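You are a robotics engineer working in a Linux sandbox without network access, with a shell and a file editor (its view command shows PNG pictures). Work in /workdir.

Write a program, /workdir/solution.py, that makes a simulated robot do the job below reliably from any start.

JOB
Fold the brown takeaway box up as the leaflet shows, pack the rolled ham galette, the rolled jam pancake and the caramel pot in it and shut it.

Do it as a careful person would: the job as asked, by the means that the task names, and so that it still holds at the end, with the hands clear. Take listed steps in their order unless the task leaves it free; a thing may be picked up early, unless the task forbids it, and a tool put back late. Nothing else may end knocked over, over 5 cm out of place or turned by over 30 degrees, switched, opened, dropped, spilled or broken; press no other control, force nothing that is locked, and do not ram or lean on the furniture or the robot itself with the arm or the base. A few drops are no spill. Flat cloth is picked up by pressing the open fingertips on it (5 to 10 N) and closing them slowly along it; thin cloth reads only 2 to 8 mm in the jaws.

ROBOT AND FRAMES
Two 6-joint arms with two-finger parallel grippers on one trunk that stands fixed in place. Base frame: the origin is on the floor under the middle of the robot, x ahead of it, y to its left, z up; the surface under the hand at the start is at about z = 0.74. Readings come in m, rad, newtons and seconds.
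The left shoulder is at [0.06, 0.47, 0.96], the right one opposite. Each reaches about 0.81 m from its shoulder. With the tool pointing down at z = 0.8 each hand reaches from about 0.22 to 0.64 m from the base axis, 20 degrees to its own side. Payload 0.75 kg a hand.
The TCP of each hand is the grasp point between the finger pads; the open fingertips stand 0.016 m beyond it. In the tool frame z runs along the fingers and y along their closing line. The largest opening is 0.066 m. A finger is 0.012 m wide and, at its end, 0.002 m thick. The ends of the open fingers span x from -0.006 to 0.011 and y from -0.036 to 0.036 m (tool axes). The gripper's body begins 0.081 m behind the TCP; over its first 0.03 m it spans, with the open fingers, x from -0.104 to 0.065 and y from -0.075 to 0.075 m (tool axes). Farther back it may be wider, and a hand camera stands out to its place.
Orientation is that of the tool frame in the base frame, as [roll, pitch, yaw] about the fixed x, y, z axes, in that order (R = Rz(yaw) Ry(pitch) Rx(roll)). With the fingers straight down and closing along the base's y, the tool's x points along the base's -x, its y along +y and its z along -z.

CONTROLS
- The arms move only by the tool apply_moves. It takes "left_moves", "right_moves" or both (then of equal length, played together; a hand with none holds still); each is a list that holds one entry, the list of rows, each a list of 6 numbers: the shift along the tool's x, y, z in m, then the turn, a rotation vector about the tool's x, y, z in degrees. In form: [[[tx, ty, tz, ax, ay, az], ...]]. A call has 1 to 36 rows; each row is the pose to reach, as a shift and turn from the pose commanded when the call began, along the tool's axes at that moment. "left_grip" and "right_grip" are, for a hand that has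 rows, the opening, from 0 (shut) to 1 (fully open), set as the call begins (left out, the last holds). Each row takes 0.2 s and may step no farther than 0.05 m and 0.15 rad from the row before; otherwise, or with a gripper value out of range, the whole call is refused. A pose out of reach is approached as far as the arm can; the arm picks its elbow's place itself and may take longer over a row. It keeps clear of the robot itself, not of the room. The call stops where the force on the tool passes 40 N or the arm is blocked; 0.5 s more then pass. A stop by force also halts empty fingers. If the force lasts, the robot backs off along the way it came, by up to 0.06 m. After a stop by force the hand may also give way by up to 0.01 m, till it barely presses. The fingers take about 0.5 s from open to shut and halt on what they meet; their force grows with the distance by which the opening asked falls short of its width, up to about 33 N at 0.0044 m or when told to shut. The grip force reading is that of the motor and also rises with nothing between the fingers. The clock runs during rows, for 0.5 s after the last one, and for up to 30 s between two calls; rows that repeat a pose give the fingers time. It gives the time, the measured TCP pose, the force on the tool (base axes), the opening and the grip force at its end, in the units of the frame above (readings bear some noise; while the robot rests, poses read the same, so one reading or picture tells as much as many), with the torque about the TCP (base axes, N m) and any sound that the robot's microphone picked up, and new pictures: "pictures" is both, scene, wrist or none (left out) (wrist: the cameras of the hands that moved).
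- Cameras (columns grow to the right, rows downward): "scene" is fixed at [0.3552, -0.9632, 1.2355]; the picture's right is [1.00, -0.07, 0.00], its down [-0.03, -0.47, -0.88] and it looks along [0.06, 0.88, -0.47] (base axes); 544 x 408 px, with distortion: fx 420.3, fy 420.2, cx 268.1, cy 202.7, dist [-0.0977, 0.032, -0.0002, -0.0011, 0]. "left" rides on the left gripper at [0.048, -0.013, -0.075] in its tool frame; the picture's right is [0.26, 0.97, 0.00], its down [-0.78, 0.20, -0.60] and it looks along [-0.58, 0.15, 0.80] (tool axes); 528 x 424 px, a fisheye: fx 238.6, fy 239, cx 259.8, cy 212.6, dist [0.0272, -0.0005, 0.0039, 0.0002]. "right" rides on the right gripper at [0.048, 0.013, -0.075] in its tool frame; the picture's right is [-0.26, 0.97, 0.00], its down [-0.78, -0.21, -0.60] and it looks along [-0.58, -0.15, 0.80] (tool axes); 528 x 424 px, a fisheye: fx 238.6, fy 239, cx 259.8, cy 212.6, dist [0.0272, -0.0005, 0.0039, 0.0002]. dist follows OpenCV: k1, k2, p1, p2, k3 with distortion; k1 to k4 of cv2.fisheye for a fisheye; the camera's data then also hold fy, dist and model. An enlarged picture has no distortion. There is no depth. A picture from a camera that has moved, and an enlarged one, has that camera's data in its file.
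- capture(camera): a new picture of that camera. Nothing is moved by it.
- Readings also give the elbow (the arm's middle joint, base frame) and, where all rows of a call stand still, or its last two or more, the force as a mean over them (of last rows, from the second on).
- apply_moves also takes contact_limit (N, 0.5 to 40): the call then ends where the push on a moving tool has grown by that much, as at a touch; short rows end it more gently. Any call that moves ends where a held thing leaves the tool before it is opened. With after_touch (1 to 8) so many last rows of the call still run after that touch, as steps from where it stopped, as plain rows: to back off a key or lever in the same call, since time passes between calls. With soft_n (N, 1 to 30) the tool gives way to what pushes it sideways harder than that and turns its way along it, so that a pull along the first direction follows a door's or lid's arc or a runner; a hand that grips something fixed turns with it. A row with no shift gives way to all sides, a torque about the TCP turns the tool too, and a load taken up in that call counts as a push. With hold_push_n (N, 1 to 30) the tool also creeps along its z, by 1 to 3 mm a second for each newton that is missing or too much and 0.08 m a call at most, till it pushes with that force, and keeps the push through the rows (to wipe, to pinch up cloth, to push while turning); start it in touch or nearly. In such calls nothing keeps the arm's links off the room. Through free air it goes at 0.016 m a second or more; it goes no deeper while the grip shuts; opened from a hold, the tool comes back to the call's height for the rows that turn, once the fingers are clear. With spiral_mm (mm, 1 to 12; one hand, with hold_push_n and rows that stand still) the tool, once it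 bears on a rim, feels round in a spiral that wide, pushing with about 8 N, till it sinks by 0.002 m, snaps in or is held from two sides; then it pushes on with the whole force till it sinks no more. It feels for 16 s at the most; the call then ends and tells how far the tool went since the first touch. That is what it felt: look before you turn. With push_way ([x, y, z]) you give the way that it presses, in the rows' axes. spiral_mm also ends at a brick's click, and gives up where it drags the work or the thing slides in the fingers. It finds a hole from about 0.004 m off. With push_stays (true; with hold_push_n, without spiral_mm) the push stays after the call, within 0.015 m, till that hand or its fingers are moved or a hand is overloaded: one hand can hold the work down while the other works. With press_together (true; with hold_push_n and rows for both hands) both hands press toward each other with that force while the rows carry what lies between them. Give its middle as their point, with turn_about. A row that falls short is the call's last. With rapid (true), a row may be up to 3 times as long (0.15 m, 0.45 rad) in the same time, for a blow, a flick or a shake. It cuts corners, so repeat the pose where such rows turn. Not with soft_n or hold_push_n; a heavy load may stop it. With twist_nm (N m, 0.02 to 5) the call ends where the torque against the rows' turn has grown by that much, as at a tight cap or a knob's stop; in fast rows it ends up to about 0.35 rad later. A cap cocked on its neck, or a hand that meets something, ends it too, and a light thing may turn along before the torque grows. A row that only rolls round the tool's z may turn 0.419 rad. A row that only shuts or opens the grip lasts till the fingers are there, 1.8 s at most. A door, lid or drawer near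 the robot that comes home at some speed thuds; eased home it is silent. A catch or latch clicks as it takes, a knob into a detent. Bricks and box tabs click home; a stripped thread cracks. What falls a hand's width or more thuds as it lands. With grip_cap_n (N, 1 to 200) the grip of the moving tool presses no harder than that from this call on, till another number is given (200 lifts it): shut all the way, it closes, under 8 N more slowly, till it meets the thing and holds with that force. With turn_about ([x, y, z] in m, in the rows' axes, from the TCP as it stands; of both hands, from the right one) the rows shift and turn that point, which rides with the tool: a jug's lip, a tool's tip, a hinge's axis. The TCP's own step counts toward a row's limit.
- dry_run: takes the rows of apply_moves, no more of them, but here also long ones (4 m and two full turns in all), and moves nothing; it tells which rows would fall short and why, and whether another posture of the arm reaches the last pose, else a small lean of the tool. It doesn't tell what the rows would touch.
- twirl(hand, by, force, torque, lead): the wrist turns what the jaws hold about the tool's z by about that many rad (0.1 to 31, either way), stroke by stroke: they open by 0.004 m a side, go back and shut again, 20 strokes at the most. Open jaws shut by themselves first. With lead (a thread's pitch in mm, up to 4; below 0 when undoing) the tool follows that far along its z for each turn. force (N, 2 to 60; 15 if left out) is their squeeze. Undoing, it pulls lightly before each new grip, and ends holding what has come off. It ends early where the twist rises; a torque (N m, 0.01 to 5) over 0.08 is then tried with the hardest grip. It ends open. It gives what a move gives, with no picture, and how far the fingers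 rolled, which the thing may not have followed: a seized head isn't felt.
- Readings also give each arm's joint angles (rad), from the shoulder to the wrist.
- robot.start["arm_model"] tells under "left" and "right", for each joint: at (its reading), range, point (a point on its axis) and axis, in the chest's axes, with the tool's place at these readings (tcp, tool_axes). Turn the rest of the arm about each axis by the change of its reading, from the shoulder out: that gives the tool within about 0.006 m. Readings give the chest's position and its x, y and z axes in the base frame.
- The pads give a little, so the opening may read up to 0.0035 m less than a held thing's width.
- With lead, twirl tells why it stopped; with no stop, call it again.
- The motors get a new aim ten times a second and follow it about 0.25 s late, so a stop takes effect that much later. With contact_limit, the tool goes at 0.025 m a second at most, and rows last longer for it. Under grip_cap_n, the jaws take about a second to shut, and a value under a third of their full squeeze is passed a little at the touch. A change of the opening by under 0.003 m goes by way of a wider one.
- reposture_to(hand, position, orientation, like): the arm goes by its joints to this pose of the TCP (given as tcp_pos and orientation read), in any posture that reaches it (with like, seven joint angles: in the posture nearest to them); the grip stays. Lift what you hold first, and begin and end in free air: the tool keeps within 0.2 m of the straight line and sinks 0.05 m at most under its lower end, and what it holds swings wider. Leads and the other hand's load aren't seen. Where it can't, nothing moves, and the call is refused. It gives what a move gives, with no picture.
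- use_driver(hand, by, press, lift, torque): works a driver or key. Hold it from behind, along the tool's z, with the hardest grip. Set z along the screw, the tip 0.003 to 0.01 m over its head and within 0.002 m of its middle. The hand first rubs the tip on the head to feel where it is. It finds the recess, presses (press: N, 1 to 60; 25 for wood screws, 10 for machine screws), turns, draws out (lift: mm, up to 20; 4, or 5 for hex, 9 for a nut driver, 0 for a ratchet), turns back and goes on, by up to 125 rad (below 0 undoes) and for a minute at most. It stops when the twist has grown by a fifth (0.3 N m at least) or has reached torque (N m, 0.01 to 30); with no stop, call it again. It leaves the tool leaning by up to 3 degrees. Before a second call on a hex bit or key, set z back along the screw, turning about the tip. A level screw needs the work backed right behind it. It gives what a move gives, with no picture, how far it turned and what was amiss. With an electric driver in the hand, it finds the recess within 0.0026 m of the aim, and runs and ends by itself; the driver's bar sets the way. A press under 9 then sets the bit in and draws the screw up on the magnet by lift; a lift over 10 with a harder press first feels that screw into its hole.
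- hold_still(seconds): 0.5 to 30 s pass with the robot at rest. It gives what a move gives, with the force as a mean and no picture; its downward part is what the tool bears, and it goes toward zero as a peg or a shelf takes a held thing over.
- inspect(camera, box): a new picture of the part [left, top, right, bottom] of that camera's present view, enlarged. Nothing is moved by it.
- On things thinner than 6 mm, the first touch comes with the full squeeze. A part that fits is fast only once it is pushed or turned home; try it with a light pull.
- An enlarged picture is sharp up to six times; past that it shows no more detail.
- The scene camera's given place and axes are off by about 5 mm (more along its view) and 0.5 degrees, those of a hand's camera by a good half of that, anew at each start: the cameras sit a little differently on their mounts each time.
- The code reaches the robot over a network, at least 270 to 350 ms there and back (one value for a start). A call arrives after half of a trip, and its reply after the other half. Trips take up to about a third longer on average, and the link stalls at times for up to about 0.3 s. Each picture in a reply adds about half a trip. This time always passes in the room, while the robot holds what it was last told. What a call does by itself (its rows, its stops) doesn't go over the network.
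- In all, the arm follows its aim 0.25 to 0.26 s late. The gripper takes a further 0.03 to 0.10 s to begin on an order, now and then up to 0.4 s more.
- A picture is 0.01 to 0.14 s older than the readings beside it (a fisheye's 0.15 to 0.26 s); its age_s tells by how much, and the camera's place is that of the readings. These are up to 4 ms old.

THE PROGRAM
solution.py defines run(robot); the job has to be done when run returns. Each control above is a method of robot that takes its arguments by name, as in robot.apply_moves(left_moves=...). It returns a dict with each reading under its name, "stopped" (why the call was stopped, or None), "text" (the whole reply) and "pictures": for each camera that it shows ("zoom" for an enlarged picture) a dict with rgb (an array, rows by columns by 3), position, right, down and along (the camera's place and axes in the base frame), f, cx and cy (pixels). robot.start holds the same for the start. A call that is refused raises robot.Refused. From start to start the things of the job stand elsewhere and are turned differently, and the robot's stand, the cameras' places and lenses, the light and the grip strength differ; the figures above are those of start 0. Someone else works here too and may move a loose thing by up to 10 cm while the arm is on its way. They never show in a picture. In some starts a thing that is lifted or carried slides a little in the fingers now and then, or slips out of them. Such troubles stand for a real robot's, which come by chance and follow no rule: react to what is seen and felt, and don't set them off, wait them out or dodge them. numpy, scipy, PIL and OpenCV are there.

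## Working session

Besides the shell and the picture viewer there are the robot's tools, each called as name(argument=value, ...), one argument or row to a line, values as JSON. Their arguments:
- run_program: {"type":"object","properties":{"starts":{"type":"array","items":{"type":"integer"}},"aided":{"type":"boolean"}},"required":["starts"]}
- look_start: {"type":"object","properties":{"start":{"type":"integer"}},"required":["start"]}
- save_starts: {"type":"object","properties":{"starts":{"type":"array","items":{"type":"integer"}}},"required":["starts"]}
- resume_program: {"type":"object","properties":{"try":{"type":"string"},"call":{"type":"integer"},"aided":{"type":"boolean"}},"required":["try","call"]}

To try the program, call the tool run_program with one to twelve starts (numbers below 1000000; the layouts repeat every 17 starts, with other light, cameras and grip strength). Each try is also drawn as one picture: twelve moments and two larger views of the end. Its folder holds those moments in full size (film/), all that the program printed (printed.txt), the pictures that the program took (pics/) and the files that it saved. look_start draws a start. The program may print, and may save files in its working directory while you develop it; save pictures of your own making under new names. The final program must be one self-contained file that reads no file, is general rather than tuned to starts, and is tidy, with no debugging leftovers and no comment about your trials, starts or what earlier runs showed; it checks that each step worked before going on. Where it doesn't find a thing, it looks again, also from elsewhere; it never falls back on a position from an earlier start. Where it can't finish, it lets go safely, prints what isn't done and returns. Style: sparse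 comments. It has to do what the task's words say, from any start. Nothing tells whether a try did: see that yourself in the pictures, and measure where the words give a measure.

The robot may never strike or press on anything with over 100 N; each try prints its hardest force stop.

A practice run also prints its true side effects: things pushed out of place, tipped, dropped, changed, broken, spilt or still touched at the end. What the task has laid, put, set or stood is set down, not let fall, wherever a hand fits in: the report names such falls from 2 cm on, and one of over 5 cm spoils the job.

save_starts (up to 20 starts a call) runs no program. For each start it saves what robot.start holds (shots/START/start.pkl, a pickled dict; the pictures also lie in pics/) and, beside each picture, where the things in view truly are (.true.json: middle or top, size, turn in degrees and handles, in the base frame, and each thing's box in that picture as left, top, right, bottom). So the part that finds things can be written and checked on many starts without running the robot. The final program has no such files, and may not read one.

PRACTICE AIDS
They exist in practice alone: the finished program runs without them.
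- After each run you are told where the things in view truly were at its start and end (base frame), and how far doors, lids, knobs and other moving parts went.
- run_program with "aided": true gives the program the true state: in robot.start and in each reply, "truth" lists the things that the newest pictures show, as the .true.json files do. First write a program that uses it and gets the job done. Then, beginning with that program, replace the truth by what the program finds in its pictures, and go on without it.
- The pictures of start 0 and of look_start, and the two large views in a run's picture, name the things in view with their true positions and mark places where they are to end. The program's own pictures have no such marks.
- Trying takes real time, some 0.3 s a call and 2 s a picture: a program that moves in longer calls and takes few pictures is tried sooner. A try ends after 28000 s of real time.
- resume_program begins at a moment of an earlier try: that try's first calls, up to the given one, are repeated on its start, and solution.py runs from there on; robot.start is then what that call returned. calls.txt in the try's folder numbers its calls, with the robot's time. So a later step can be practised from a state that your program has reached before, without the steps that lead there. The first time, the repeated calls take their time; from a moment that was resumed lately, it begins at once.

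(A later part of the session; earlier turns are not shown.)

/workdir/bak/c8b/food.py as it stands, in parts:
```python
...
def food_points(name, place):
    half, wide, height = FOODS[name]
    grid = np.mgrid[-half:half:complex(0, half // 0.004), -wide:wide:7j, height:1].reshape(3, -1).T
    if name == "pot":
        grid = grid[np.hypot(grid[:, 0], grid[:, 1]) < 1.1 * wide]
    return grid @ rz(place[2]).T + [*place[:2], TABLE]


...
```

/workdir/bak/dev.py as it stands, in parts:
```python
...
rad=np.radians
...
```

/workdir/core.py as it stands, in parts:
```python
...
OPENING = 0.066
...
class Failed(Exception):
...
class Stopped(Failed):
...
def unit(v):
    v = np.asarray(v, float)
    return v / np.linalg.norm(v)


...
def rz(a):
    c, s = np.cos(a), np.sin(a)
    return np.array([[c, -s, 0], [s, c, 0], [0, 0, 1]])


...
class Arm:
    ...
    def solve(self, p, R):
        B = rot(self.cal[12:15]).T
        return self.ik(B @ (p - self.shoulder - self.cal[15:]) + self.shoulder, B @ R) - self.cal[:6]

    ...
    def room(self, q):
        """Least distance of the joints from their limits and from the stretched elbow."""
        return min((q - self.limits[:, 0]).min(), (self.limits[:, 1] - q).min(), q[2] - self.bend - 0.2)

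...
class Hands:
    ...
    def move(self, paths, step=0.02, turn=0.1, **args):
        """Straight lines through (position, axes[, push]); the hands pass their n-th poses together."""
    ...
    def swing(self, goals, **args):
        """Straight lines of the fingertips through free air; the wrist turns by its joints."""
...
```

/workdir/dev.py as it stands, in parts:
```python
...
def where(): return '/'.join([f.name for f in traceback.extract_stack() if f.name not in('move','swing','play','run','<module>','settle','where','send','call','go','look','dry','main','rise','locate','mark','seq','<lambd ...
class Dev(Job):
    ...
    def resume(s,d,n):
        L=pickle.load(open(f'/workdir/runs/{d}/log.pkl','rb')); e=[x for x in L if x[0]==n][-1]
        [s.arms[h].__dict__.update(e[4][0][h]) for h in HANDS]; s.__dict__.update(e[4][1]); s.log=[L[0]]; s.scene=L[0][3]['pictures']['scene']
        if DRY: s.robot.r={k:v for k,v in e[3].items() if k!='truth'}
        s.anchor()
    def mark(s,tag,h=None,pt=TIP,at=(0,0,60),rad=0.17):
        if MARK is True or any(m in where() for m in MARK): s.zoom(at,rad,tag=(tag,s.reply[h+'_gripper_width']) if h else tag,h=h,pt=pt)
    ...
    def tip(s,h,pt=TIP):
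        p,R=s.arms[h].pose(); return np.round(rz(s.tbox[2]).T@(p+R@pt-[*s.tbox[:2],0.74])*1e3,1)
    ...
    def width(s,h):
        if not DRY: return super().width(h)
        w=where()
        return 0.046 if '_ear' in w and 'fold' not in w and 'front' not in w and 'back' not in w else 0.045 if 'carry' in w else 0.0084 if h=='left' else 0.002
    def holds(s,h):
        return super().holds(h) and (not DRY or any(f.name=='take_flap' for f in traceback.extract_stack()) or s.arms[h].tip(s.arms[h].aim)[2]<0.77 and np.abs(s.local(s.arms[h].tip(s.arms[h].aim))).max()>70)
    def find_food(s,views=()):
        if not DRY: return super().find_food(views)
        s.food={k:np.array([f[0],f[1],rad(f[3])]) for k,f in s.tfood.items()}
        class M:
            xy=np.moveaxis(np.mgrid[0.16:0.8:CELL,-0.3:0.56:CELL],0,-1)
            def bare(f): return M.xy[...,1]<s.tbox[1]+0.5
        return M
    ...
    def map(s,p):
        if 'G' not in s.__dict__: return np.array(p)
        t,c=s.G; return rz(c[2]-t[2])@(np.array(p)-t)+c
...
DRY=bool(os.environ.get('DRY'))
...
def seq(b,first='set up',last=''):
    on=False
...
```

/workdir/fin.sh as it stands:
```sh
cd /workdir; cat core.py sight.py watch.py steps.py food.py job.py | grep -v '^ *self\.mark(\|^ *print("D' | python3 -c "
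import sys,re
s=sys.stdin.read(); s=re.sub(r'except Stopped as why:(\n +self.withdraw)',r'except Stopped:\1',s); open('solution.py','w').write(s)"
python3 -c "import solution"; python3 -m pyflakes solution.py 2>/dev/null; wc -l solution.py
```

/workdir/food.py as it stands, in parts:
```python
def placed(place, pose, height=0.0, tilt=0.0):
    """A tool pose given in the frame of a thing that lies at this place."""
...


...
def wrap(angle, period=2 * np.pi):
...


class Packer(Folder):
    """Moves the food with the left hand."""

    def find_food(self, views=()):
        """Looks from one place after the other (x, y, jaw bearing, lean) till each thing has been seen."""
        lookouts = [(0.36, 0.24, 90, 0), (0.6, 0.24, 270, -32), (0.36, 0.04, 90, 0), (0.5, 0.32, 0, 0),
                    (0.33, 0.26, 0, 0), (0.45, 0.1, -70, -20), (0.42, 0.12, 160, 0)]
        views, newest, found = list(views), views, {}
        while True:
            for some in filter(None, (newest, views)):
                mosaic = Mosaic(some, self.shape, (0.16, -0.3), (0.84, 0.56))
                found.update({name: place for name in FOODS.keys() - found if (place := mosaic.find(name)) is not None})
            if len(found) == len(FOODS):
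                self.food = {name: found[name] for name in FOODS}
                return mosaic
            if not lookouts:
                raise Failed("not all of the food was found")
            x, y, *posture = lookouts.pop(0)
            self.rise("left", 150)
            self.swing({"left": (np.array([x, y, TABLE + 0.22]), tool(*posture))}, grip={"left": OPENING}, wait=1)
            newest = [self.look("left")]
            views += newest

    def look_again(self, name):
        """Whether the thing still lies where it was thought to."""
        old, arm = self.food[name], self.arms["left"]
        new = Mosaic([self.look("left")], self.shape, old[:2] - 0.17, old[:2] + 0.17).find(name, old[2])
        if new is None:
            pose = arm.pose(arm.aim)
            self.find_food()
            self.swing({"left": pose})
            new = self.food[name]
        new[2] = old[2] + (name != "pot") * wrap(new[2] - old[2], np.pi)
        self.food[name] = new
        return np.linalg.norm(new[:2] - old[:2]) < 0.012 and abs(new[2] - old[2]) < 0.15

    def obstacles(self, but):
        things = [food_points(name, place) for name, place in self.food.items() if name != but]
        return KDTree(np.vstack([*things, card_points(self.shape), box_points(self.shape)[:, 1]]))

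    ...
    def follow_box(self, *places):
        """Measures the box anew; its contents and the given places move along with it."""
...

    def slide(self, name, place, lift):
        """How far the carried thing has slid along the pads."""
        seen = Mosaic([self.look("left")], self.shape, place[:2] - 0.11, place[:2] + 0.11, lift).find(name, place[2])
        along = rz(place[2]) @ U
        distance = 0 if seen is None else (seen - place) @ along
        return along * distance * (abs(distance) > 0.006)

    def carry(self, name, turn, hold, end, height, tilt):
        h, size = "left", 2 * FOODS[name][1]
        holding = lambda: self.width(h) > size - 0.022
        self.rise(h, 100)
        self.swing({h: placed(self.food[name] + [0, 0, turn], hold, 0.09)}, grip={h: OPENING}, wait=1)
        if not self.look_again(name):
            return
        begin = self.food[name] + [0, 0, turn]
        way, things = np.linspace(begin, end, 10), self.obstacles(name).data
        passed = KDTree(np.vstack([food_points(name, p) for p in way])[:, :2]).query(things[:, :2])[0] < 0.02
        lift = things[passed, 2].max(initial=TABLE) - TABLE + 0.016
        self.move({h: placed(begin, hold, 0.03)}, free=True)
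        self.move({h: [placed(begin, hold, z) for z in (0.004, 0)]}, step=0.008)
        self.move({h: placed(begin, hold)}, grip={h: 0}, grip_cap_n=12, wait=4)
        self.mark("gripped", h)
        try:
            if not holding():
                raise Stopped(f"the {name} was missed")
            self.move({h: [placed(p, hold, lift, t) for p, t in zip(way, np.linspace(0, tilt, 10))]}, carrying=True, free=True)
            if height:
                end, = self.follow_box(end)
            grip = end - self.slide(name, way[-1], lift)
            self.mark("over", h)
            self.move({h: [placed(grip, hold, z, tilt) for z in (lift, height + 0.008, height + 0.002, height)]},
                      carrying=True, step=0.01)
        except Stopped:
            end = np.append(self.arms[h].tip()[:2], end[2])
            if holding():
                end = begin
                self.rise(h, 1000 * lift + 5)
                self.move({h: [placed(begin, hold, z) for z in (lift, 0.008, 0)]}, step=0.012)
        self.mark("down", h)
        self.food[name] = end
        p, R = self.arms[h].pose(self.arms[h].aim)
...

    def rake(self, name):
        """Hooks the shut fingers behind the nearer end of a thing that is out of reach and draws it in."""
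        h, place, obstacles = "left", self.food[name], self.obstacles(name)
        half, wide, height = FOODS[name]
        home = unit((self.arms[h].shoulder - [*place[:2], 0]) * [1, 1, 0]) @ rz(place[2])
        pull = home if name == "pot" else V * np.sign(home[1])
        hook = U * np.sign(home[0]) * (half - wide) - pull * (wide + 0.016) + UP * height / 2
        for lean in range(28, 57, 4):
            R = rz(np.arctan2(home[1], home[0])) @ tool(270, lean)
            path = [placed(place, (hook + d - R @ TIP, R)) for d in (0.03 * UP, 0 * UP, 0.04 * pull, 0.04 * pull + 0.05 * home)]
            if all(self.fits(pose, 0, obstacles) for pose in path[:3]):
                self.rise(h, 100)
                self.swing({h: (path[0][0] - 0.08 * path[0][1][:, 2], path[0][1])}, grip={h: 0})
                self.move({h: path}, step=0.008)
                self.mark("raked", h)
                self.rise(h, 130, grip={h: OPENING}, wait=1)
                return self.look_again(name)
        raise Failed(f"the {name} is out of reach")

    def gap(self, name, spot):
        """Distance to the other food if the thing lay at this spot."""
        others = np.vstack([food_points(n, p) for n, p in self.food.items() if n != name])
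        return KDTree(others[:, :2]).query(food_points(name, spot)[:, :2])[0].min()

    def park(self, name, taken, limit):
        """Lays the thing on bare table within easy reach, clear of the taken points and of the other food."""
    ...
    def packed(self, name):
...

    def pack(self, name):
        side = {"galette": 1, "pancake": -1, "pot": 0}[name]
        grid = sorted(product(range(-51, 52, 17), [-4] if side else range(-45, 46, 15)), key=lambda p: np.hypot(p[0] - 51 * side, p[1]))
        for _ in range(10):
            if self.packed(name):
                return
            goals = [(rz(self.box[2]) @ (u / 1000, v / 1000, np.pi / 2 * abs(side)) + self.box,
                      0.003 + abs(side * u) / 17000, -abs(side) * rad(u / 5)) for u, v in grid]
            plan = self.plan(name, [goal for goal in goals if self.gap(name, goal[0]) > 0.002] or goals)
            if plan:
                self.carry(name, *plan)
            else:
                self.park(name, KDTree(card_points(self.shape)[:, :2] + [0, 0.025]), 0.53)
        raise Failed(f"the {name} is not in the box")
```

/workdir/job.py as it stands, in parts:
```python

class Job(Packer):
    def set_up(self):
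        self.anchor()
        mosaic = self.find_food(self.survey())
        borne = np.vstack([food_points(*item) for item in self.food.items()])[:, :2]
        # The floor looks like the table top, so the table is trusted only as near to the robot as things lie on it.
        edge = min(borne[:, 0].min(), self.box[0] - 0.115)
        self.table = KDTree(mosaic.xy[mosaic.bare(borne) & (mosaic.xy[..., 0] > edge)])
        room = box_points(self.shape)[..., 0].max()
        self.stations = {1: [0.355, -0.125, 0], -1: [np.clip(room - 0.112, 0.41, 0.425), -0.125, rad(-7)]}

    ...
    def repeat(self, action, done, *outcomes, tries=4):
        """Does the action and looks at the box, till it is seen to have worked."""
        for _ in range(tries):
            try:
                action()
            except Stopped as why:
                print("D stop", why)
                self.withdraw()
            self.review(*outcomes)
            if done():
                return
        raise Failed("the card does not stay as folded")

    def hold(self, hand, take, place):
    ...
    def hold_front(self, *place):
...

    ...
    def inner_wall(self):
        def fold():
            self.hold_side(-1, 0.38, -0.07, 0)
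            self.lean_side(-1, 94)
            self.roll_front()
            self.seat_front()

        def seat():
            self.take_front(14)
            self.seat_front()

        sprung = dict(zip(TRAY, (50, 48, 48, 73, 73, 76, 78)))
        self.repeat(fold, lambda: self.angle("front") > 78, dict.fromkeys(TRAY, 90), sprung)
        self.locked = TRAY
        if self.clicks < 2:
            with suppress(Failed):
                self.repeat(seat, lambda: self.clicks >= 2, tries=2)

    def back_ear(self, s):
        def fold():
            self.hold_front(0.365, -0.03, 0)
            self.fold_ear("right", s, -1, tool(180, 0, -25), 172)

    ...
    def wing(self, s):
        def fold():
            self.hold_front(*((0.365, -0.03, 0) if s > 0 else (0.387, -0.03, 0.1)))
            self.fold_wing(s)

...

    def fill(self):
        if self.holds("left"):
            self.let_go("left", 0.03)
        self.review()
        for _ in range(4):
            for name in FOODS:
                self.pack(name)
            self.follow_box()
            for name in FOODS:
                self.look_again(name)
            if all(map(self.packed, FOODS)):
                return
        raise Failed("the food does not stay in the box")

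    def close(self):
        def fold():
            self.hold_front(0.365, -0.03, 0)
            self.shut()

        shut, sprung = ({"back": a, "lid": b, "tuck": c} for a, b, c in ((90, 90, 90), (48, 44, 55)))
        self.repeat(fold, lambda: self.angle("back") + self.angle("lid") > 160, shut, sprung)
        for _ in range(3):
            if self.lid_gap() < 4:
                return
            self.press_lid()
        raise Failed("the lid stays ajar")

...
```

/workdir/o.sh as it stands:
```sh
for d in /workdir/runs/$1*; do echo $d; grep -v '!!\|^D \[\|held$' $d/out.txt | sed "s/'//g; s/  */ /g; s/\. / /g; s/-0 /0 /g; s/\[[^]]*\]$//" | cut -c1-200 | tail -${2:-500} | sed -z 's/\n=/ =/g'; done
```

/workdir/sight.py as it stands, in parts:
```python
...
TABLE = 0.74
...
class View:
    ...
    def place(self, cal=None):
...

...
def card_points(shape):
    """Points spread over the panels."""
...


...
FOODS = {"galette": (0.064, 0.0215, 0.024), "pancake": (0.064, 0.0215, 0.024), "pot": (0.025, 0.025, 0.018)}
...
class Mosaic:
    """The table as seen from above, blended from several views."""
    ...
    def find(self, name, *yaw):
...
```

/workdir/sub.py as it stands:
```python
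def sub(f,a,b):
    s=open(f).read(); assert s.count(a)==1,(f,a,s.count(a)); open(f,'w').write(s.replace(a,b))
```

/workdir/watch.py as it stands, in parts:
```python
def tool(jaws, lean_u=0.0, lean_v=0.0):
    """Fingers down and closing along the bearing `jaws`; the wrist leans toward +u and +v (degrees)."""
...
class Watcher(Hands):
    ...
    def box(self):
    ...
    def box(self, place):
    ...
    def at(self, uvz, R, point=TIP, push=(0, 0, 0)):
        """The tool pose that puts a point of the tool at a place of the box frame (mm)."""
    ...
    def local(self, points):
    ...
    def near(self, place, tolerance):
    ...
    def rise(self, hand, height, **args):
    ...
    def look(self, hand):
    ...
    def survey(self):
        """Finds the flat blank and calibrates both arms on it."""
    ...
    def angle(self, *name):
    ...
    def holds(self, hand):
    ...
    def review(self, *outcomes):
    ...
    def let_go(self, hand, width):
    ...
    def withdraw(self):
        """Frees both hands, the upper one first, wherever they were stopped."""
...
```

```bash
cd /workdir; python3 - <<'E'
from sub import sub
sub('job.py','''            try:
                action()
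            except Stopped as why:
                print("D stop", why)
                self.withdraw()
            self.review(*outcomes)
            if done():
''','''            try:
                action()
                self.review(*outcomes)
            except Stopped as why:
                print("D stop", why)
                self.withdraw()
                self.review({}, *outcomes)
            if done():
''')
sub('job.py','lambda: self.angle("front") > 78,','lambda: self.clicks >= 2 or self.angle("front") > 78,')
s=open('job.py').read()
a=s.index('    def fill('); b=s.index('    def close(')
s=s[:a]+'''    def take_stock(self):
        if not self.near(PACKING, 0.02):
            self.hold_front(*PACKING)
        if self.holds("left"):
            self.let_go("left", 0.03)
        self.review()
        self.find_food()

    def fill(self):
        self.take_stock()
        for _ in range(24):
            if not self.near(PACKING, 0.02):
                self.take_stock()
            if all(map(self.packed, FOODS)):
                self.swing({"left": self.at((0, 0, 115), tool(90, 15))}, wait=1)
                self.follow_box()
                for name in FOODS:
                    self.look_again(name)
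            names = [name for name in FOODS if not self.packed(name)]
            if not names:
                return
            self.pack(names[0])
        raise Failed("the food could not be brought into the box")

'''+s[b:]
s=s.replace('self.hold_front(0.365, -0.03, 0)','self.hold_front(*PACKING)').replace('(0.365, -0.03, 0) if s > 0','PACKING if s > 0')
s=s.replace('class Job(Packer):','PACKING = (0.365, -0.03, 0)\n\n\nclass Job(Packer):')
open('job.py','w').write(s)

s=open('food.py').read()
a=s.index('    def pack(')
s=s[:a]+'''    def pack(self, name):
        """One move of the thing: into the box, or else to a place from where that can be done."""
        side = {"galette": 1, "pancake": -1, "pot": 0}[name]
        grid = product(range(-51, 52, 17), [-4] if side else range(-45, 46, 15))
        goals = [(rz(self.box[2]) @ (u / 1000, v / 1000, np.pi / 2 * abs(side)) + self.box, 0.003 + abs(side * u) / 17000,
                  -abs(side) * rad(u / 5)) for u, v in sorted(grid, key=lambda p: np.hypot(p[0] - 51 * side, p[1]))]
        plan = self.plan(name, [goal for goal in goals if self.gap(name, goal[0]) > 0.002] or goals)
        if plan:
            self.carry(name, *plan)
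        else:
            self.park(name, KDTree(card_points(self.shape)[:, :2] + [0, 0.025]), 0.53)
'''
a=s.index('    def look_again('); b=s.index('    def obstacles(')
s=s[:a]+'''    def spot(self, name, place, lift=0.0):
        """Where the left camera sees the thing round this place, if it does."""
        seen = Mosaic([self.look("left")], self.shape, place[:2] - 0.17, place[:2] + 0.17, lift).find(name, place[2])
        return seen if seen is None else aligned(name, seen, place)

    def look_again(self, name):
        """Whether the thing still lies where it was thought to."""
        old, arm = self.food[name], self.arms["left"]
        new = self.spot(name, old)
        if new is None:
            pose = arm.pose(arm.aim)
            self.find_food()
            self.swing({"left": pose})
            new = aligned(name, self.food[name], old)
        self.food[name] = new
        return alike(new, old, 0.012)

'''+s[b:]
a=s.index('    def slide('); b=s.index('    def rake(')
s=s[:a]+'''    def slide(self, name, place, lift):
        """By how much the carried thing has slid along the pads, beyond what does no harm."""
        seen = self.spot(name, place, lift)
        if alike(seen, place, 0.022):
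            along = rz(place[2]) @ U
            distance = (seen - place) @ along
            return along * (distance - np.clip(distance, -0.006, 0.006))
        if seen is not None or name != "pot" and self.regrips.count(name) < 2:
            self.regrips.append(name)
            raise Stopped(f"the {name} is not held well")
        return 0

    def reach_for(self, name, turn, hold):
        """Brings the open fingers down to just above the thing; tells whether it is still there."""
        pose = lambda z: placed(self.food[name] + [0, 0, turn], hold, z)
        self.rise("left", 100)
        for _ in range(2):
            self.swing({"left": pose(0.09)}, grip={"left": OPENING}, wait=1)
            if not self.look_again(name):
                return False
            self.move({"left": pose(0.028)}, free=True, wait=1)
            if alike(self.spot(name, self.food[name]), self.food[name], 0.018):
                break
        return True

    def carry(self, name, turn, hold, end, height, tilt):
        h, size = "left", 2 * FOODS[name][1]
        holding = lambda: self.width(h) > size - 0.022
        if not self.reach_for(name, turn, hold):
            return
        begin = self.food[name] + [0, 0, turn]
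        way, things = np.linspace(begin, end, 10), self.obstacles(name).data
        passed = KDTree(np.vstack([food_points(name, p) for p in way])[:, :2]).query(things[:, :2])[0] < 0.02
        lift = things[passed, 2].max(initial=TABLE) - TABLE + 0.016
        self.move({h: [placed(begin, hold, z) for z in (0.004, 0)]}, step=0.008)
        self.move({h: placed(begin, hold)}, grip={h: 0}, grip_cap_n=12, wait=4)
        self.mark("gripped", h)
        clear = 0.014
        try:
            if not holding():
                raise Stopped(f"the {name} was missed")
            self.move({h: placed(begin, hold, clear)}, carrying=True, wait=2)
            self.slide(name, begin, clear)
            clear = lift + 0.005
            self.move({h: [placed(p, hold, lift, t) for p, t in zip(way, np.linspace(0, tilt, 10))]}, carrying=True, free=True)
            if height:
                end, = self.follow_box(end)
            grip = end - self.slide(name, way[-1], lift)
            self.mark("over", h)
            self.move({h: [placed(grip, hold, z, tilt) for z in (lift, height + 0.008, height + 0.002, height)]},
                      carrying=True, step=0.01)
        except Stopped as why:
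            print("D carry stop", why)
            end = np.append(self.arms[h].tip()[:2], end[2])
            if holding():
                end = begin
                self.rise(h, 1000 * clear + 4)
                self.move({h: [placed(begin, hold, z) for z in (clear, 0.008, 0)]}, step=0.012)
        self.mark("down", h)
        self.food[name] = end
        self.move({h: self.arms[h].pose(self.arms[h].aim)}, grip={h: size + 0.007}, grip_cap_n=200, wait=2)
        self.rise(h, 95)
        self.rise(h, 115, grip={h: OPENING}, wait=1)
        self.look_again(name)

'''+s[b:]
s=s.replace('''class Packer(Folder):
    """Moves the food with the left hand."""
''','''def aligned(name, place, like):
    return np.append(place[:2], like[2] + (name != "pot") * wrap(place[2] - like[2], np.pi))


def alike(place, other, tolerance):
    return place is not None and np.linalg.norm((place - other) * [1, 1, 0.06]) < tolerance


class Packer(Folder):
    """Moves the food with the left hand."""

    def __init__(self, robot):
        super().__init__(robot)
        self.regrips = []
''')
s=s.replace('''                found.update({name: place for name in FOODS.keys() - found if (place := mosaic.find(name)) is not None})
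''','''                places = {name: mosaic.find(name, *self.food.get(name, [])[2:]) for name in FOODS if name not in found}
                found.update({name: place for name, place in places.items() if place is not None})
''')
open('food.py','w').write(s)
s=open('dev.py').read()
a=s.index('    def slide('); b=s.index('    def rake(')
s=s[:a]+'''    def spot(s,name,place,lift=0.0):
        if DRY: return place
        seen=super().spot(name,place,lift); t=s.tfood[name]; B=rz(-place[2])
        if 'look_again' not in where(): print('S%d'%s.n,name[:3],'lift %d'%(lift*1e3),'seen',None if seen is None else (B@(seen-place)*[1e3,1e3,57]).round().astype(int),'true',(B[:2,:2]@(t[:2]-place[:2])*1e3).round().astype(int),'z %.0f tilt %d'%((t[2]-TABLE-lift)*1e3,t[4]))
        return seen
'''+s[b:]
s=s.replace('''        if not DRY: return super().find_food(views)
''','''        if not DRY:
            n=s.n; r=super().find_food(views); print('FF%d-%d'%(n,s.n),*[(aligned(k,f,[0,0,rad(s.tfood[k][3])])*[1e3,1e3,57.3]-np.array(s.tfood[k])[[0,1,3]]*[1e3,1e3,1]).round().astype(int) for k,f in s.food.items()]); return r
        if s.food: return
''')
open('dev.py','w').write(s)
sub('fin.sh',"(\\n +self.withdraw)","(\\n +(self.withdraw|end =))")
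E
grep -n -A4 'def rise' watch.py; python3 lg.py 076_start78 355 366 l | cut -c1-100
```

```text
67:    def rise(self, hand, height, **args):
68-        arm = self.arms[hand]
69-        p, R = arm.pose(arm.aim)
70-        self.move({hand: (p + UP * max(TABLE + height / 1000 - arm.tip(arm.aim)[2], 0), R)}, **args)
71-
359 hover t803 l* [0 79 80][0 2 0] w29.9 F[10 -12 -4]  
362 take_front t806 l* [0 81 14][0 0 0] w29.9 F[1 -2 4]  
363 take_front t808 l* [0 81 14][0 0 -1] w8.3 F[-4 6 7]  
364 hold t810 l* [0 81 14][0 0 0] w8.3 F[1 0 13]  
```

```bash
cd /workdir; python3 - <<'E'
from sub import sub
sub('job.py','''                self.swing({"left": self.at((0, 0, 115), tool(90, 15))}, wait=1)
''','')
E
sh mk.sh "[12]"; cat > exp.py <<'E'
MARK=()
def go(b):
    b.resume('076_start57',300); seq(b,'fill','fill')
E
cat core.py sight.py watch.py steps.py food.py job.py dev.py exp.py > solution.py
```

```text
D start 12
D carry galette [539. 119.  26.] -> [520. 210. 270.] lean 7 off 0 cpu 0
D carry pot [336. 225. 149.] -> [340. 240. 300.] lean 0 off 0 cpu 1
  !! 113 fold/fold_ear {'arms': 10}
  !! 121 fold/raise_front {'ltable': 11}
D carry galette [520. 210. 270.] -> [416. -34. 450.] lean 24 off -2 cpu 2
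D carry pancake [425. 163. -98.] -> [314. -34.  90.] lean 7 off 0 cpu 2
D carry pot [340. 240. 300.] -> [365. -30. 540.] lean 15 off -1 cpu 2
D lid 90.0 90.0 0
D time 911
```

resume_program(
  try="076_start57",
  call=300,
  aided=true,
)

```text
start 57: the program ran to its end; ended at 866 s after 89 calls; force stops 0; side effects: none; picture: runs/077_start57/film.png
truly, at the start (base frame, m): brown takeaway box middle [0.387, -0.067, 0.741], turned -161.0 degrees; rolled ham galette middle [0.697, 0.179, 0.752], turned -130.0 degrees; brown takeaway box inside top [0.387, -0.069, 0.743], turned -161.0 degrees; rolled jam pancake middle [0.376, 0.236, 0.752], turned -68.0 degrees; caramel pot middle [0.525, 0.143, 0.749], turned 11.0 degrees; brown takeaway box right side middle [0.273, -0.107, 0.741], turned to 0.0 degrees (shut 90.0, open 0.0); brown takeaway box front wall middle [0.35, 0.038, 0.741], turned to -0.0 degrees (shut 90.0, open 0.0); brown takeaway box back wall middle [0.423, -0.172, 0.741], turned to -0.0 degrees (shut 90.0, open 0.0); brown takeaway box right front ear middle [0.237, -0.003, 0.741], turned to -0.0 degrees (shut 90.0, open 0.0); brown takeaway box right back ear middle [0.309, -0.211, 0.741], turned to 0.0 degrees (shut 90.0, open 0.0); brown takeaway box wall top middle [0.34, 0.066, 0.741], turned to -0.0 degrees (shut 90.0, open 0.0); brown takeaway box left side middle [0.501, -0.027, 0.741], turned to 0.0 degrees (shut 90.0, open 0.0); brown takeaway box inner wall middle [0.331, 0.094, 0.741], turned to -0.0 degrees (shut 90.0, open 0.0); brown takeaway box left front ear middle [0.464, 0.077, 0.741], turned to -0.0 degrees (shut 90.0, open 0.0); brown takeaway box left back ear middle [0.537, -0.131,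 0.741], turned to 0.0 degrees (shut 90.0, open 0.0); brown takeaway box lid middle [0.458, -0.271, 0.741], turned to 0.0 degrees (shut 90.0, open 0.0)
truly, at the end (base frame, m): brown takeaway box middle [0.374, -0.032, 0.741], turned 180.0 degrees; rolled ham galette middle [0.426, -0.027, 0.755], turned 90.0 degrees; brown takeaway box inside top [0.374, -0.034, 0.743], turned 180.0 degrees; rolled jam pancake middle [0.323, -0.034, 0.755], turned -89.0 degrees; caramel pot middle [0.375, -0.03, 0.752], turned 11.0 degrees; brown takeaway box wall top middle [0.374, 0.049, 0.795], turned to 90.5 degrees (shut 90.0, open 0.0); brown takeaway box inner wall middle [0.374, 0.045, 0.768], turned to 88.7 degrees (shut 90.0, open 0.0); brown takeaway box front wall middle [0.374, 0.052, 0.768], turned to 89.5 degrees (shut 90.0, open 0.0); brown takeaway box lid flap middle [0.373, -0.299, 0.871], turned to 52.9 degrees (shut 90.0, open 0.0); brown takeaway box right side middle [0.28, -0.032, 0.768], turned to 89.4 degrees (shut 90.0, open 0.0); brown takeaway box left side middle [0.468, -0.032, 0.768], turned to 89.4 degrees (shut 90.0, open 0.0); brown takeaway box right back ear middle [0.309, -0.113, 0.768], turned to 89.7 degrees (shut 90.0, open 0.0); brown takeaway box left back ear middle [0.439, -0.113, 0.768], turned to 89.6 degrees (shut 90.0, open 0.0); brown takeaway box back wall middle [0.374, -0.141, 0.752], turned to 24.3 degrees (shut 90.0, open 0.0); brown takeaway box lid middle [0.373, -0.231, 0.806], turned to 8.6 degrees (shut 90.0, open 0.0); brown takeaway box left lid wing middle [0.462, -0.223, 0.825], turned to 93.0 degrees (shut 90.0, open 0.0)
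truly, parts that move: brown takeaway box right side turns from 90 (shut) to 0 (open) degrees: 0 at the start, 0 to 131.8 on the way, 89.4 at the end; brown takeaway box front wall turns from 90 (shut) to 0 (open) degrees: -0 at the start, -0 to 90.6 on the way, 89.5 at the end; brown takeaway box back wall turns from 90 (shut) to 0 (open) degrees: -0 at the start, -0.6 to 24.3 on the way, 24.3 at the end; brown takeaway box right front ear turns from 90 (shut) to 0 (open) degrees: -0 at the start, -0 to 160.4 on the way, 89.6 at the end; brown takeaway box right back ear turns from 90 (shut) to 0 (open) degrees: 0 at the start, -1.6 to 172 on the way, 89.7 at the end; brown takeaway box wall top turns from 90 (shut) to 0 (open) degrees: -0 at the start, -0 to 96.6 on the way, 90.5 at the end; brown takeaway box left side turns from 90 (shut) to 0 (open) degrees: 0 at the start, 0 to 135.4 on the way, 89.4 at the end; brown takeaway box inner wall turns from 90 (shut) to 0 (open) degrees: -0 at the start, -0 to 109 on the way, 88.7 at the end
```

```bash
cd /workdir; sh o.sh 077_start57 | cut -c1-130
```

```text
/workdir/runs/077_start57
L310 T90 @366 -28 0 e -1 1 -0.3 
FF310-317 [1 0 1] [ 0 0 -1] 
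D rake galette
F322 galette true [ 640 236 752 -165 0] uv [275 262.] err 5 3 0 False
D carry galette [645 239 15.] -> [417 -31 90.] lean 24 off -2 cpu 6
F325 galette true [ 640 236 752 -165 0] uv [275 262.] err 4 0 0 True
S327 gal lift 0 seen [ 4 0 -3] true [-4 1] z 12 tilt 0
S331 gal lift 14 seen [0 0 0] true [ 7 -1] z 12 tilt 0
L334 B24 @366 -28 0 e -1 0 -0.2 224 0.85 
S335 gal lift 70 seen [-8 1 0] true [5 1] z 14 tilt 10
F340 galette true [418 -23 755 90 0] uv [52 5.] err 0 -6 0 True
D carry pancake [366 240 111.] -> [315 -32 90.] lean 7 off 0 cpu 8
F343 pancake true [366 240 752 -68 0] uv [ 2 268.] err 0 1 -1 True
S345 pan lift 0 seen [53 13 0] true [48 12] z 12 tilt 0
F347 pancake true [336 281 752 -68 0] uv [-27 310.] err -1 2 -1 False
D carry pancake [335 284 111.] -> [315 -32 90.] lean 7 off 0 cpu 9
F350 pancake true [336 281 752 -68 0] uv [-27 310.] err 0 0 -1 True
S352 pan lift 0 seen [1 0 0] true [-1 0] z 12 tilt 0
S356 pan lift 14 seen [5 0 0] true [1 2] z 13 tilt 0
S360 pan lift 70 seen [ 6 -1 0] true [ 0 -4] z 14 tilt 10
F365 pancake true [315 -31 755 -89 0] uv [-51 -2.] err -1 0 -1 True
D carry pot [516 148 0.] -> [364 -28 180.] lean 15 off -1 cpu 11
F369 pot true [515 148 749 11 0] uv [151 175.] err 0 0 0 True
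S371 pot lift 0 seen [0 0 0] true [-1 0] z 9 tilt 0
S375 pot lift 14 seen None true [ 0 -2] z 12 tilt 0
S379 pot lift 70 seen None true [-1 0] z 12 tilt 1
F384 pot true [367 -26 752 11 0] uv [1 2.] err 0 0 0 True
F387 galette true [418 -23 755 90 0] uv [52 5.] err 0 -1 0 True
F388 pancake true [315 -31 755 -89 0] uv [-51 -2.] err -2 -2 -1 True
F389 pot true [367 -26 752 11 0] uv [1 2.] err 0 0 0 True =389 fill
```

```bash
cd /workdir; python3 - <<'E'
from sub import sub
s=open('food.py').read()
a=s.index('    def find_food('); b=s.index('            x, y, *posture')
s=s[:a]+'''    def find_food(self, names, views=()):
        """Looks from one place after the other (x, y, jaw bearing, lean) till each of these things has been seen."""
        lookouts = [(0.36, 0.24, 90, 0), (0.6, 0.24, 270, -32), (0.36, 0.04, 90, 0), (0.5, 0.32, 0, 0),
                    (0.33, 0.26, 0, 0), (0.45, 0.1, -70, -20), (0.42, 0.12, 160, 0)]
        views, newest = list(views), views
        while True:
            for some in filter(None, (newest, views)):
                mosaic = Mosaic(some, self.shape, (0.16, -0.3), (0.84, 0.56))
                places = {name: mosaic.find(name, *self.food.get(name, [])[2:]) for name in names}
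                self.food.update({name: place for name, place in places.items() if place is not None})
                names = [name for name in names if places[name] is None]
            if not names:
                return mosaic
            if not lookouts:
                raise Failed(f"the {names[0]} was not found")
'''+s[b:]
s=s.replace('''            self.find_food()
''','''            self.find_food([name])
''')
open('food.py','w').write(s)
sub('job.py','self.find_food(self.survey())','self.find_food(FOODS, self.survey())')
sub('job.py','''        self.find_food()
''','''        with suppress(Failed):
            self.find_food(FOODS)
''')
sub('dev.py','def find_food(s,views=()):','def find_food(s,names,views=()):')
sub('dev.py','super().find_food(views)','super().find_food(names,views)')
sub('dev.py',"for k,f in s.food.items()]); return r","for k,f in s.food.items()],'.'); return r")
E
cat > exp.py <<'E'
MARK=()
def go(b):
    b.resume('076_start57',351); seq(b,'fill')
E
cat core.py sight.py watch.py steps.py food.py job.py dev.py exp.py > solution.py
```

```text
(no output)
```

resume_program(
  try="076_start57",
  call=351,
  aided=true,
)

```text
start 57: the program ran to its end; ended at 868 s after 30 calls; force stops 0; side effects: none; picture: runs/078_start57/film.png
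truly, at the start (base frame, m): brown takeaway box middle [0.387, -0.067, 0.741], turned -161.0 degrees; rolled ham galette middle [0.697, 0.179, 0.752], turned -130.0 degrees; brown takeaway box inside top [0.387, -0.069, 0.743], turned -161.0 degrees; rolled jam pancake middle [0.376, 0.236, 0.752], turned -68.0 degrees; caramel pot middle [0.525, 0.143, 0.749], turned 11.0 degrees; brown takeaway box right side middle [0.273, -0.107, 0.741], turned to 0.0 degrees (shut 90.0, open 0.0); brown takeaway box front wall middle [0.35, 0.038, 0.741], turned to -0.0 degrees (shut 90.0, open 0.0); brown takeaway box back wall middle [0.423, -0.172, 0.741], turned to -0.0 degrees (shut 90.0, open 0.0); brown takeaway box right front ear middle [0.237, -0.003, 0.741], turned to -0.0 degrees (shut 90.0, open 0.0); brown takeaway box right back ear middle [0.309, -0.211, 0.741], turned to 0.0 degrees (shut 90.0, open 0.0); brown takeaway box wall top middle [0.34, 0.066, 0.741], turned to -0.0 degrees (shut 90.0, open 0.0); brown takeaway box left side middle [0.501, -0.027, 0.741], turned to 0.0 degrees (shut 90.0, open 0.0); brown takeaway box inner wall middle [0.331, 0.094, 0.741], turned to -0.0 degrees (shut 90.0, open 0.0); brown takeaway box left front ear middle [0.464, 0.077, 0.741], turned to -0.0 degrees (shut 90.0, open 0.0); brown takeaway box left back ear middle [0.537, -0.131, 0.741], turned to 0.0 degrees (shut 90.0, open 0.0); brown takeaway box lid middle [0.458, -0.271, 0.741], turned to 0.0 degrees (shut 90.0, open 0.0)
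truly, at the end (base frame, m): brown takeaway box middle [0.373, -0.034, 0.741], turned 180.0 degrees; rolled ham galette middle [0.424, -0.033, 0.755], turned 89.0 degrees; brown takeaway box inside top [0.373, -0.036, 0.743], turned 180.0 degrees; rolled jam pancake middle [0.324, 0.001, 0.786], turned -94.0 degrees; caramel pot middle [0.525, 0.143, 0.749], turned 11.0 degrees; brown takeaway box lid flap middle [0.373, -0.299, 0.874], turned to 52.8 degrees (shut 90.0, open 0.0); brown takeaway box wall top middle [0.373, 0.047, 0.795], turned to 89.6 degrees (shut 90.0, open 0.0); brown takeaway box lid middle [0.373, -0.232, 0.808], turned to 8.0 degrees (shut 90.0, open 0.0); brown takeaway box left lid wing middle [0.461, -0.224, 0.827], turned to 93.0 degrees (shut 90.0, open 0.0); brown takeaway box right lid wing middle [0.284, -0.223, 0.827], turned to 93.1 degrees (shut 90.0, open 0.0); brown takeaway box inner wall middle [0.373, 0.043, 0.768], turned to 89.6 degrees (shut 90.0, open 0.0); brown takeaway box front wall middle [0.373, 0.05, 0.768], turned to 89.5 degrees (shut 90.0, open 0.0); brown takeaway box right side middle [0.279, -0.034, 0.768], turned to 89.3 degrees (shut 90.0, open 0.0); brown takeaway box left side middle [0.467, -0.034, 0.768], turned to 89.4 degrees (shut 90.0, open 0.0); brown takeaway box back wall middle [0.373, -0.142, 0.753], turned to 25.5 degrees (shut 90.0, open 0.0); brown takeaway box right back ear middle [0.308, -0.115, 0.768], turned to 89.6 degrees (shut 90.0, open 0.0)
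truly, parts that move: brown takeaway box right side turns from 90 (shut) to 0 (open) degrees: 0 at the start, 0 to 89.4 on the way, 89.3 at the end; brown takeaway box front wall turns from 90 (shut) to 0 (open) degrees: -0 at the start, -0 to 90 on the way, 89.5 at the end; brown takeaway box back wall turns from 90 (shut) to 0 (open) degrees: -0 at the start, -0 to 25.5 on the way, 25.5 at the end; brown takeaway box right front ear turns from 90 (shut) to 0 (open) degrees: -0 at the start, -0 to 89.6 on the way, 89.6 at the end; brown takeaway box right back ear turns from 90 (shut) to 0 (open) degrees: 0 at the start, 0 to 89.8 on the way, 89.6 at the end; brown takeaway box wall top turns from 90 (shut) to 0 (open) degrees: -0 at the start, -0 to 91.8 on the way, 89.6 at the end; brown takeaway box left side turns from 90 (shut) to 0 (open) degrees: 0 at the start, 0 to 89.4 on the way, 89.4 at the end; brown takeaway box inner wall turns from 90 (shut) to 0 (open) degrees: -0 at the start, -0 to 89.8 on the way, 89.6 at the end
```

```bash
cd /workdir; sh o.sh 078_start57 | cut -c1-130
```

```text
/workdir/runs/078_start57
FF370-381 [ 3 -9 10] [-1 -7 4] [1 1 0] .
D rake pancake
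EXC 381 Failed(the pancake is out of reach) [seq:if on: b.attempt(f); b.point(name), attempt:return stage(), fill:self.pack(names[
```

```bash
cd /workdir; python3 - <<'E'
from sub import sub
sub('food.py','''    def gap(self, name, spot):
''','''    def nudge(self, name):
        """Pushes in the end of a thing that has come to rest on the box's rim."""
        arm, points = self.arms["left"], self.local(food_points(name, self.food[name]))[:, :2]
        end = points[np.argsort((np.abs(points) - [94, 80]).max(1))[-14:]].mean(0)
        goal = np.clip(end, -np.array([76, 60]), [76, 60])
        start = end + 40 * unit(end - goal)
        for lean in range(0, 46, 15):
            path = [self.at((*uv, z), tool(90, -lean / 2, lean)) for uv, z in ((start, 110), (start, 62), (goal, 62), (goal, 115))]
            if min(arm.room(arm.solve(p, R)) for p, R, _ in path) > 0.1:
                break
        self.rise("left", 110)
        self.swing({"left": path[0]}, grip={"left": 0})
        self.move({"left": path}, step=0.008)
        self.rise("left", 115, grip={"left": OPENING}, wait=2)
        self.follow_box()
        self.look_again(name)

    def gap(self, name, spot):
''')
sub('food.py','''        else:
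            self.park(name, KDTree''','''        elif np.abs(self.local(self.food[name])[:2]).max() < 95:
            self.nudge(name)
        else:
            self.park(name, KDTree''')
E
cat core.py sight.py watch.py steps.py food.py job.py dev.py exp.py > solution.py
```

```text
(no output)
```

resume_program(
  try="076_start57",
  call=351,
  aided=true,
)

```text
start 57: the program ran to its end; ended at 1093 s after 148 calls; force stops 0; side effects: none; picture: runs/079_start57/film.png
truly, at the start (base frame, m): brown takeaway box middle [0.387, -0.067, 0.741], turned -161.0 degrees; rolled ham galette middle [0.697, 0.179, 0.752], turned -130.0 degrees; brown takeaway box inside top [0.387, -0.069, 0.743], turned -161.0 degrees; rolled jam pancake middle [0.376, 0.236, 0.752], turned -68.0 degrees; caramel pot middle [0.525, 0.143, 0.749], turned 11.0 degrees; brown takeaway box right side middle [0.273, -0.107, 0.741], turned to 0.0 degrees (shut 90.0, open 0.0); brown takeaway box front wall middle [0.35, 0.038, 0.741], turned to -0.0 degrees (shut 90.0, open 0.0); brown takeaway box back wall middle [0.423, -0.172, 0.741], turned to -0.0 degrees (shut 90.0, open 0.0); brown takeaway box right front ear middle [0.237, -0.003, 0.741], turned to -0.0 degrees (shut 90.0, open 0.0); brown takeaway box right back ear middle [0.309, -0.211, 0.741], turned to 0.0 degrees (shut 90.0, open 0.0); brown takeaway box wall top middle [0.34, 0.066, 0.741], turned to -0.0 degrees (shut 90.0, open 0.0); brown takeaway box left side middle [0.501, -0.027, 0.741], turned to 0.0 degrees (shut 90.0, open 0.0); brown takeaway box inner wall middle [0.331, 0.094, 0.741], turned to -0.0 degrees (shut 90.0, open 0.0); brown takeaway box left front ear middle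 [0.464, 0.077, 0.741], turned to -0.0 degrees (shut 90.0, open 0.0); brown takeaway box left back ear middle [0.537, -0.131, 0.741], turned to 0.0 degrees (shut 90.0, open 0.0); brown takeaway box lid middle [0.458, -0.271, 0.741], turned to 0.0 degrees (shut 90.0, open 0.0)
truly, at the end (base frame, m): brown takeaway box middle [0.38, -0.035, 0.741], turned 179.0 degrees; rolled jam pancake middle [0.322, -0.024, 0.755], turned -88.0 degrees; brown takeaway box wall top middle [0.382, 0.046, 0.795], turned to 86.1 degrees (shut 90.0, open 0.0); brown takeaway box lid flap middle [0.381, 0.037, 0.79], turned to 91.4 degrees (shut 90.0, open 0.0); brown takeaway box lid middle [0.38, -0.043, 0.803], turned to 86.4 degrees (shut 90.0, open 0.0); brown takeaway box inner wall middle [0.382, 0.042, 0.769], turned to 93.1 degrees (shut 90.0, open 0.0); brown takeaway box front wall middle [0.382, 0.049, 0.768], turned to 89.5 degrees (shut 90.0, open 0.0); brown takeaway box right front ear middle [0.317, 0.047, 0.768], turned to 89.6 degrees (shut 90.0, open 0.0); brown takeaway box right lid wing middle [0.291, -0.036, 0.783], turned to 92.1 degrees (shut 90.0, open 0.0); brown takeaway box left side middle [0.474, -0.037, 0.768], turned to 89.2 degrees (shut 90.0, open 0.0); brown takeaway box right side middle [0.286, -0.033, 0.768], turned to 89.1 degrees (shut 90.0, open 0.0); brown takeaway box back wall middle [0.379, -0.121, 0.768], turned to 87.1 degrees (shut 90.0, open 0.0); brown takeaway box right back ear middle [0.314, -0.115, 0.768], turned to 89.4 degrees (shut 90.0, open 0.0); box leaflet middle [0.742, -0.185, 0.873], turned -96.0 degrees
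truly, parts that move: brown takeaway box right side turns from 90 (shut) to 0 (open) degrees: 0 at the start, 0 to 89.3 on the way, 89.1 at the end; brown takeaway box front wall turns from 90 (shut) to 0 (open) degrees: -0 at the start, -0 to 90.5 on the way, 89.5 at the end; brown takeaway box back wall turns from 90 (shut) to 0 (open) degrees: -0 at the start, -0 to 90.5 on the way, 87.1 at the end; brown takeaway box right front ear turns from 90 (shut) to 0 (open) degrees: -0 at the start, -0 to 89.8 on the way, 89.6 at the end; brown takeaway box right back ear turns from 90 (shut) to 0 (open) degrees: 0 at the start, 0 to 90.1 on the way, 89.4 at the end; brown takeaway box wall top turns from 90 (shut) to 0 (open) degrees: -0 at the start, -0 to 90.9 on the way, 86.1 at the end; brown takeaway box left side turns from 90 (shut) to 0 (open) degrees: 0 at the start, 0 to 89.4 on the way, 89.2 at the end; brown takeaway box inner wall turns from 90 (shut) to 0 (open) degrees: -0 at the start, -0 to 93.1 on the way, 93.1 at the end
```

```bash
cd /workdir; sh o.sh 079_start57 | cut -c1-130 | head -30
```

```text
/workdir/runs/079_start57
L362 @365 -28 0 e 0 20 -0.0 155 0.70 {Wp: (79, 93), B: (15, 25)}
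L366 @366 -51 -1 e 0 18 0.3 174 0.72 {Wp: (79, 93), Wn: (78, 93)}
L374 B27 @366 -51 0 e -1 1 -0.0 
FF374-385 [ 4 -9 14] [ 0 -12 4] [1 2 0] .
L394 I91 @362 -30 0 e 0 7 0.1 
FF402-413 [ 2 -9 13] [ 0 -8 3] [1 2 0] .
D carry pot [516 150 0.] -> [363 -31 180.] lean 15 off -1 cpu 16
F417 pot true [515 148 749 11 0] uv [151 181.] err 0 0 0 True
S419 pot lift 0 seen [0 0 0] true [-1 0] z 9 tilt 0
S423 pot lift 14 seen None true [ 3 -3] z 8 tilt 1
S427 pot lift 70 seen None true [ 1 -1] z 11 tilt 0
F432 pot true [368 -31 752 11 0] uv [4 0.] err -1 0 0 True
F435 galette true [415 -32 755 89 0] uv [51 -0.] err 0 -1 0 False
F436 pancake true [305 -6 783 -85 27] uv [-59 25.] err -18 -1 18 False
F437 pot true [368 -31 752 11 0] uv [4 0.] err -1 0 0 True
D carry pancake [286 -8 114.] -> [312 -35 90.] lean 15 off -1 cpu 18
F440 pancake true [305 -6 783 -85 27] uv [-59 25.] err 14 -18 6 False
FF443-446 [ 3 -8 4] [ 14 -18 6] [-1 0 0] .
F447 galette true [415 -32 755 89 0] uv [51 -0.] err 2 -7 3 True
F448 pancake true [305 -6 783 -85 27] uv [-59 25.] err 14 -18 6 True
F449 pot true [368 -31 752 11 0] uv [4 0.] err 0 0 0 True =449 fill
L478 B87 T86 L86 K91 @370 -29 0 e -1 1 0.1 
EXC 499 Failed(the lid stays ajar) 
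```

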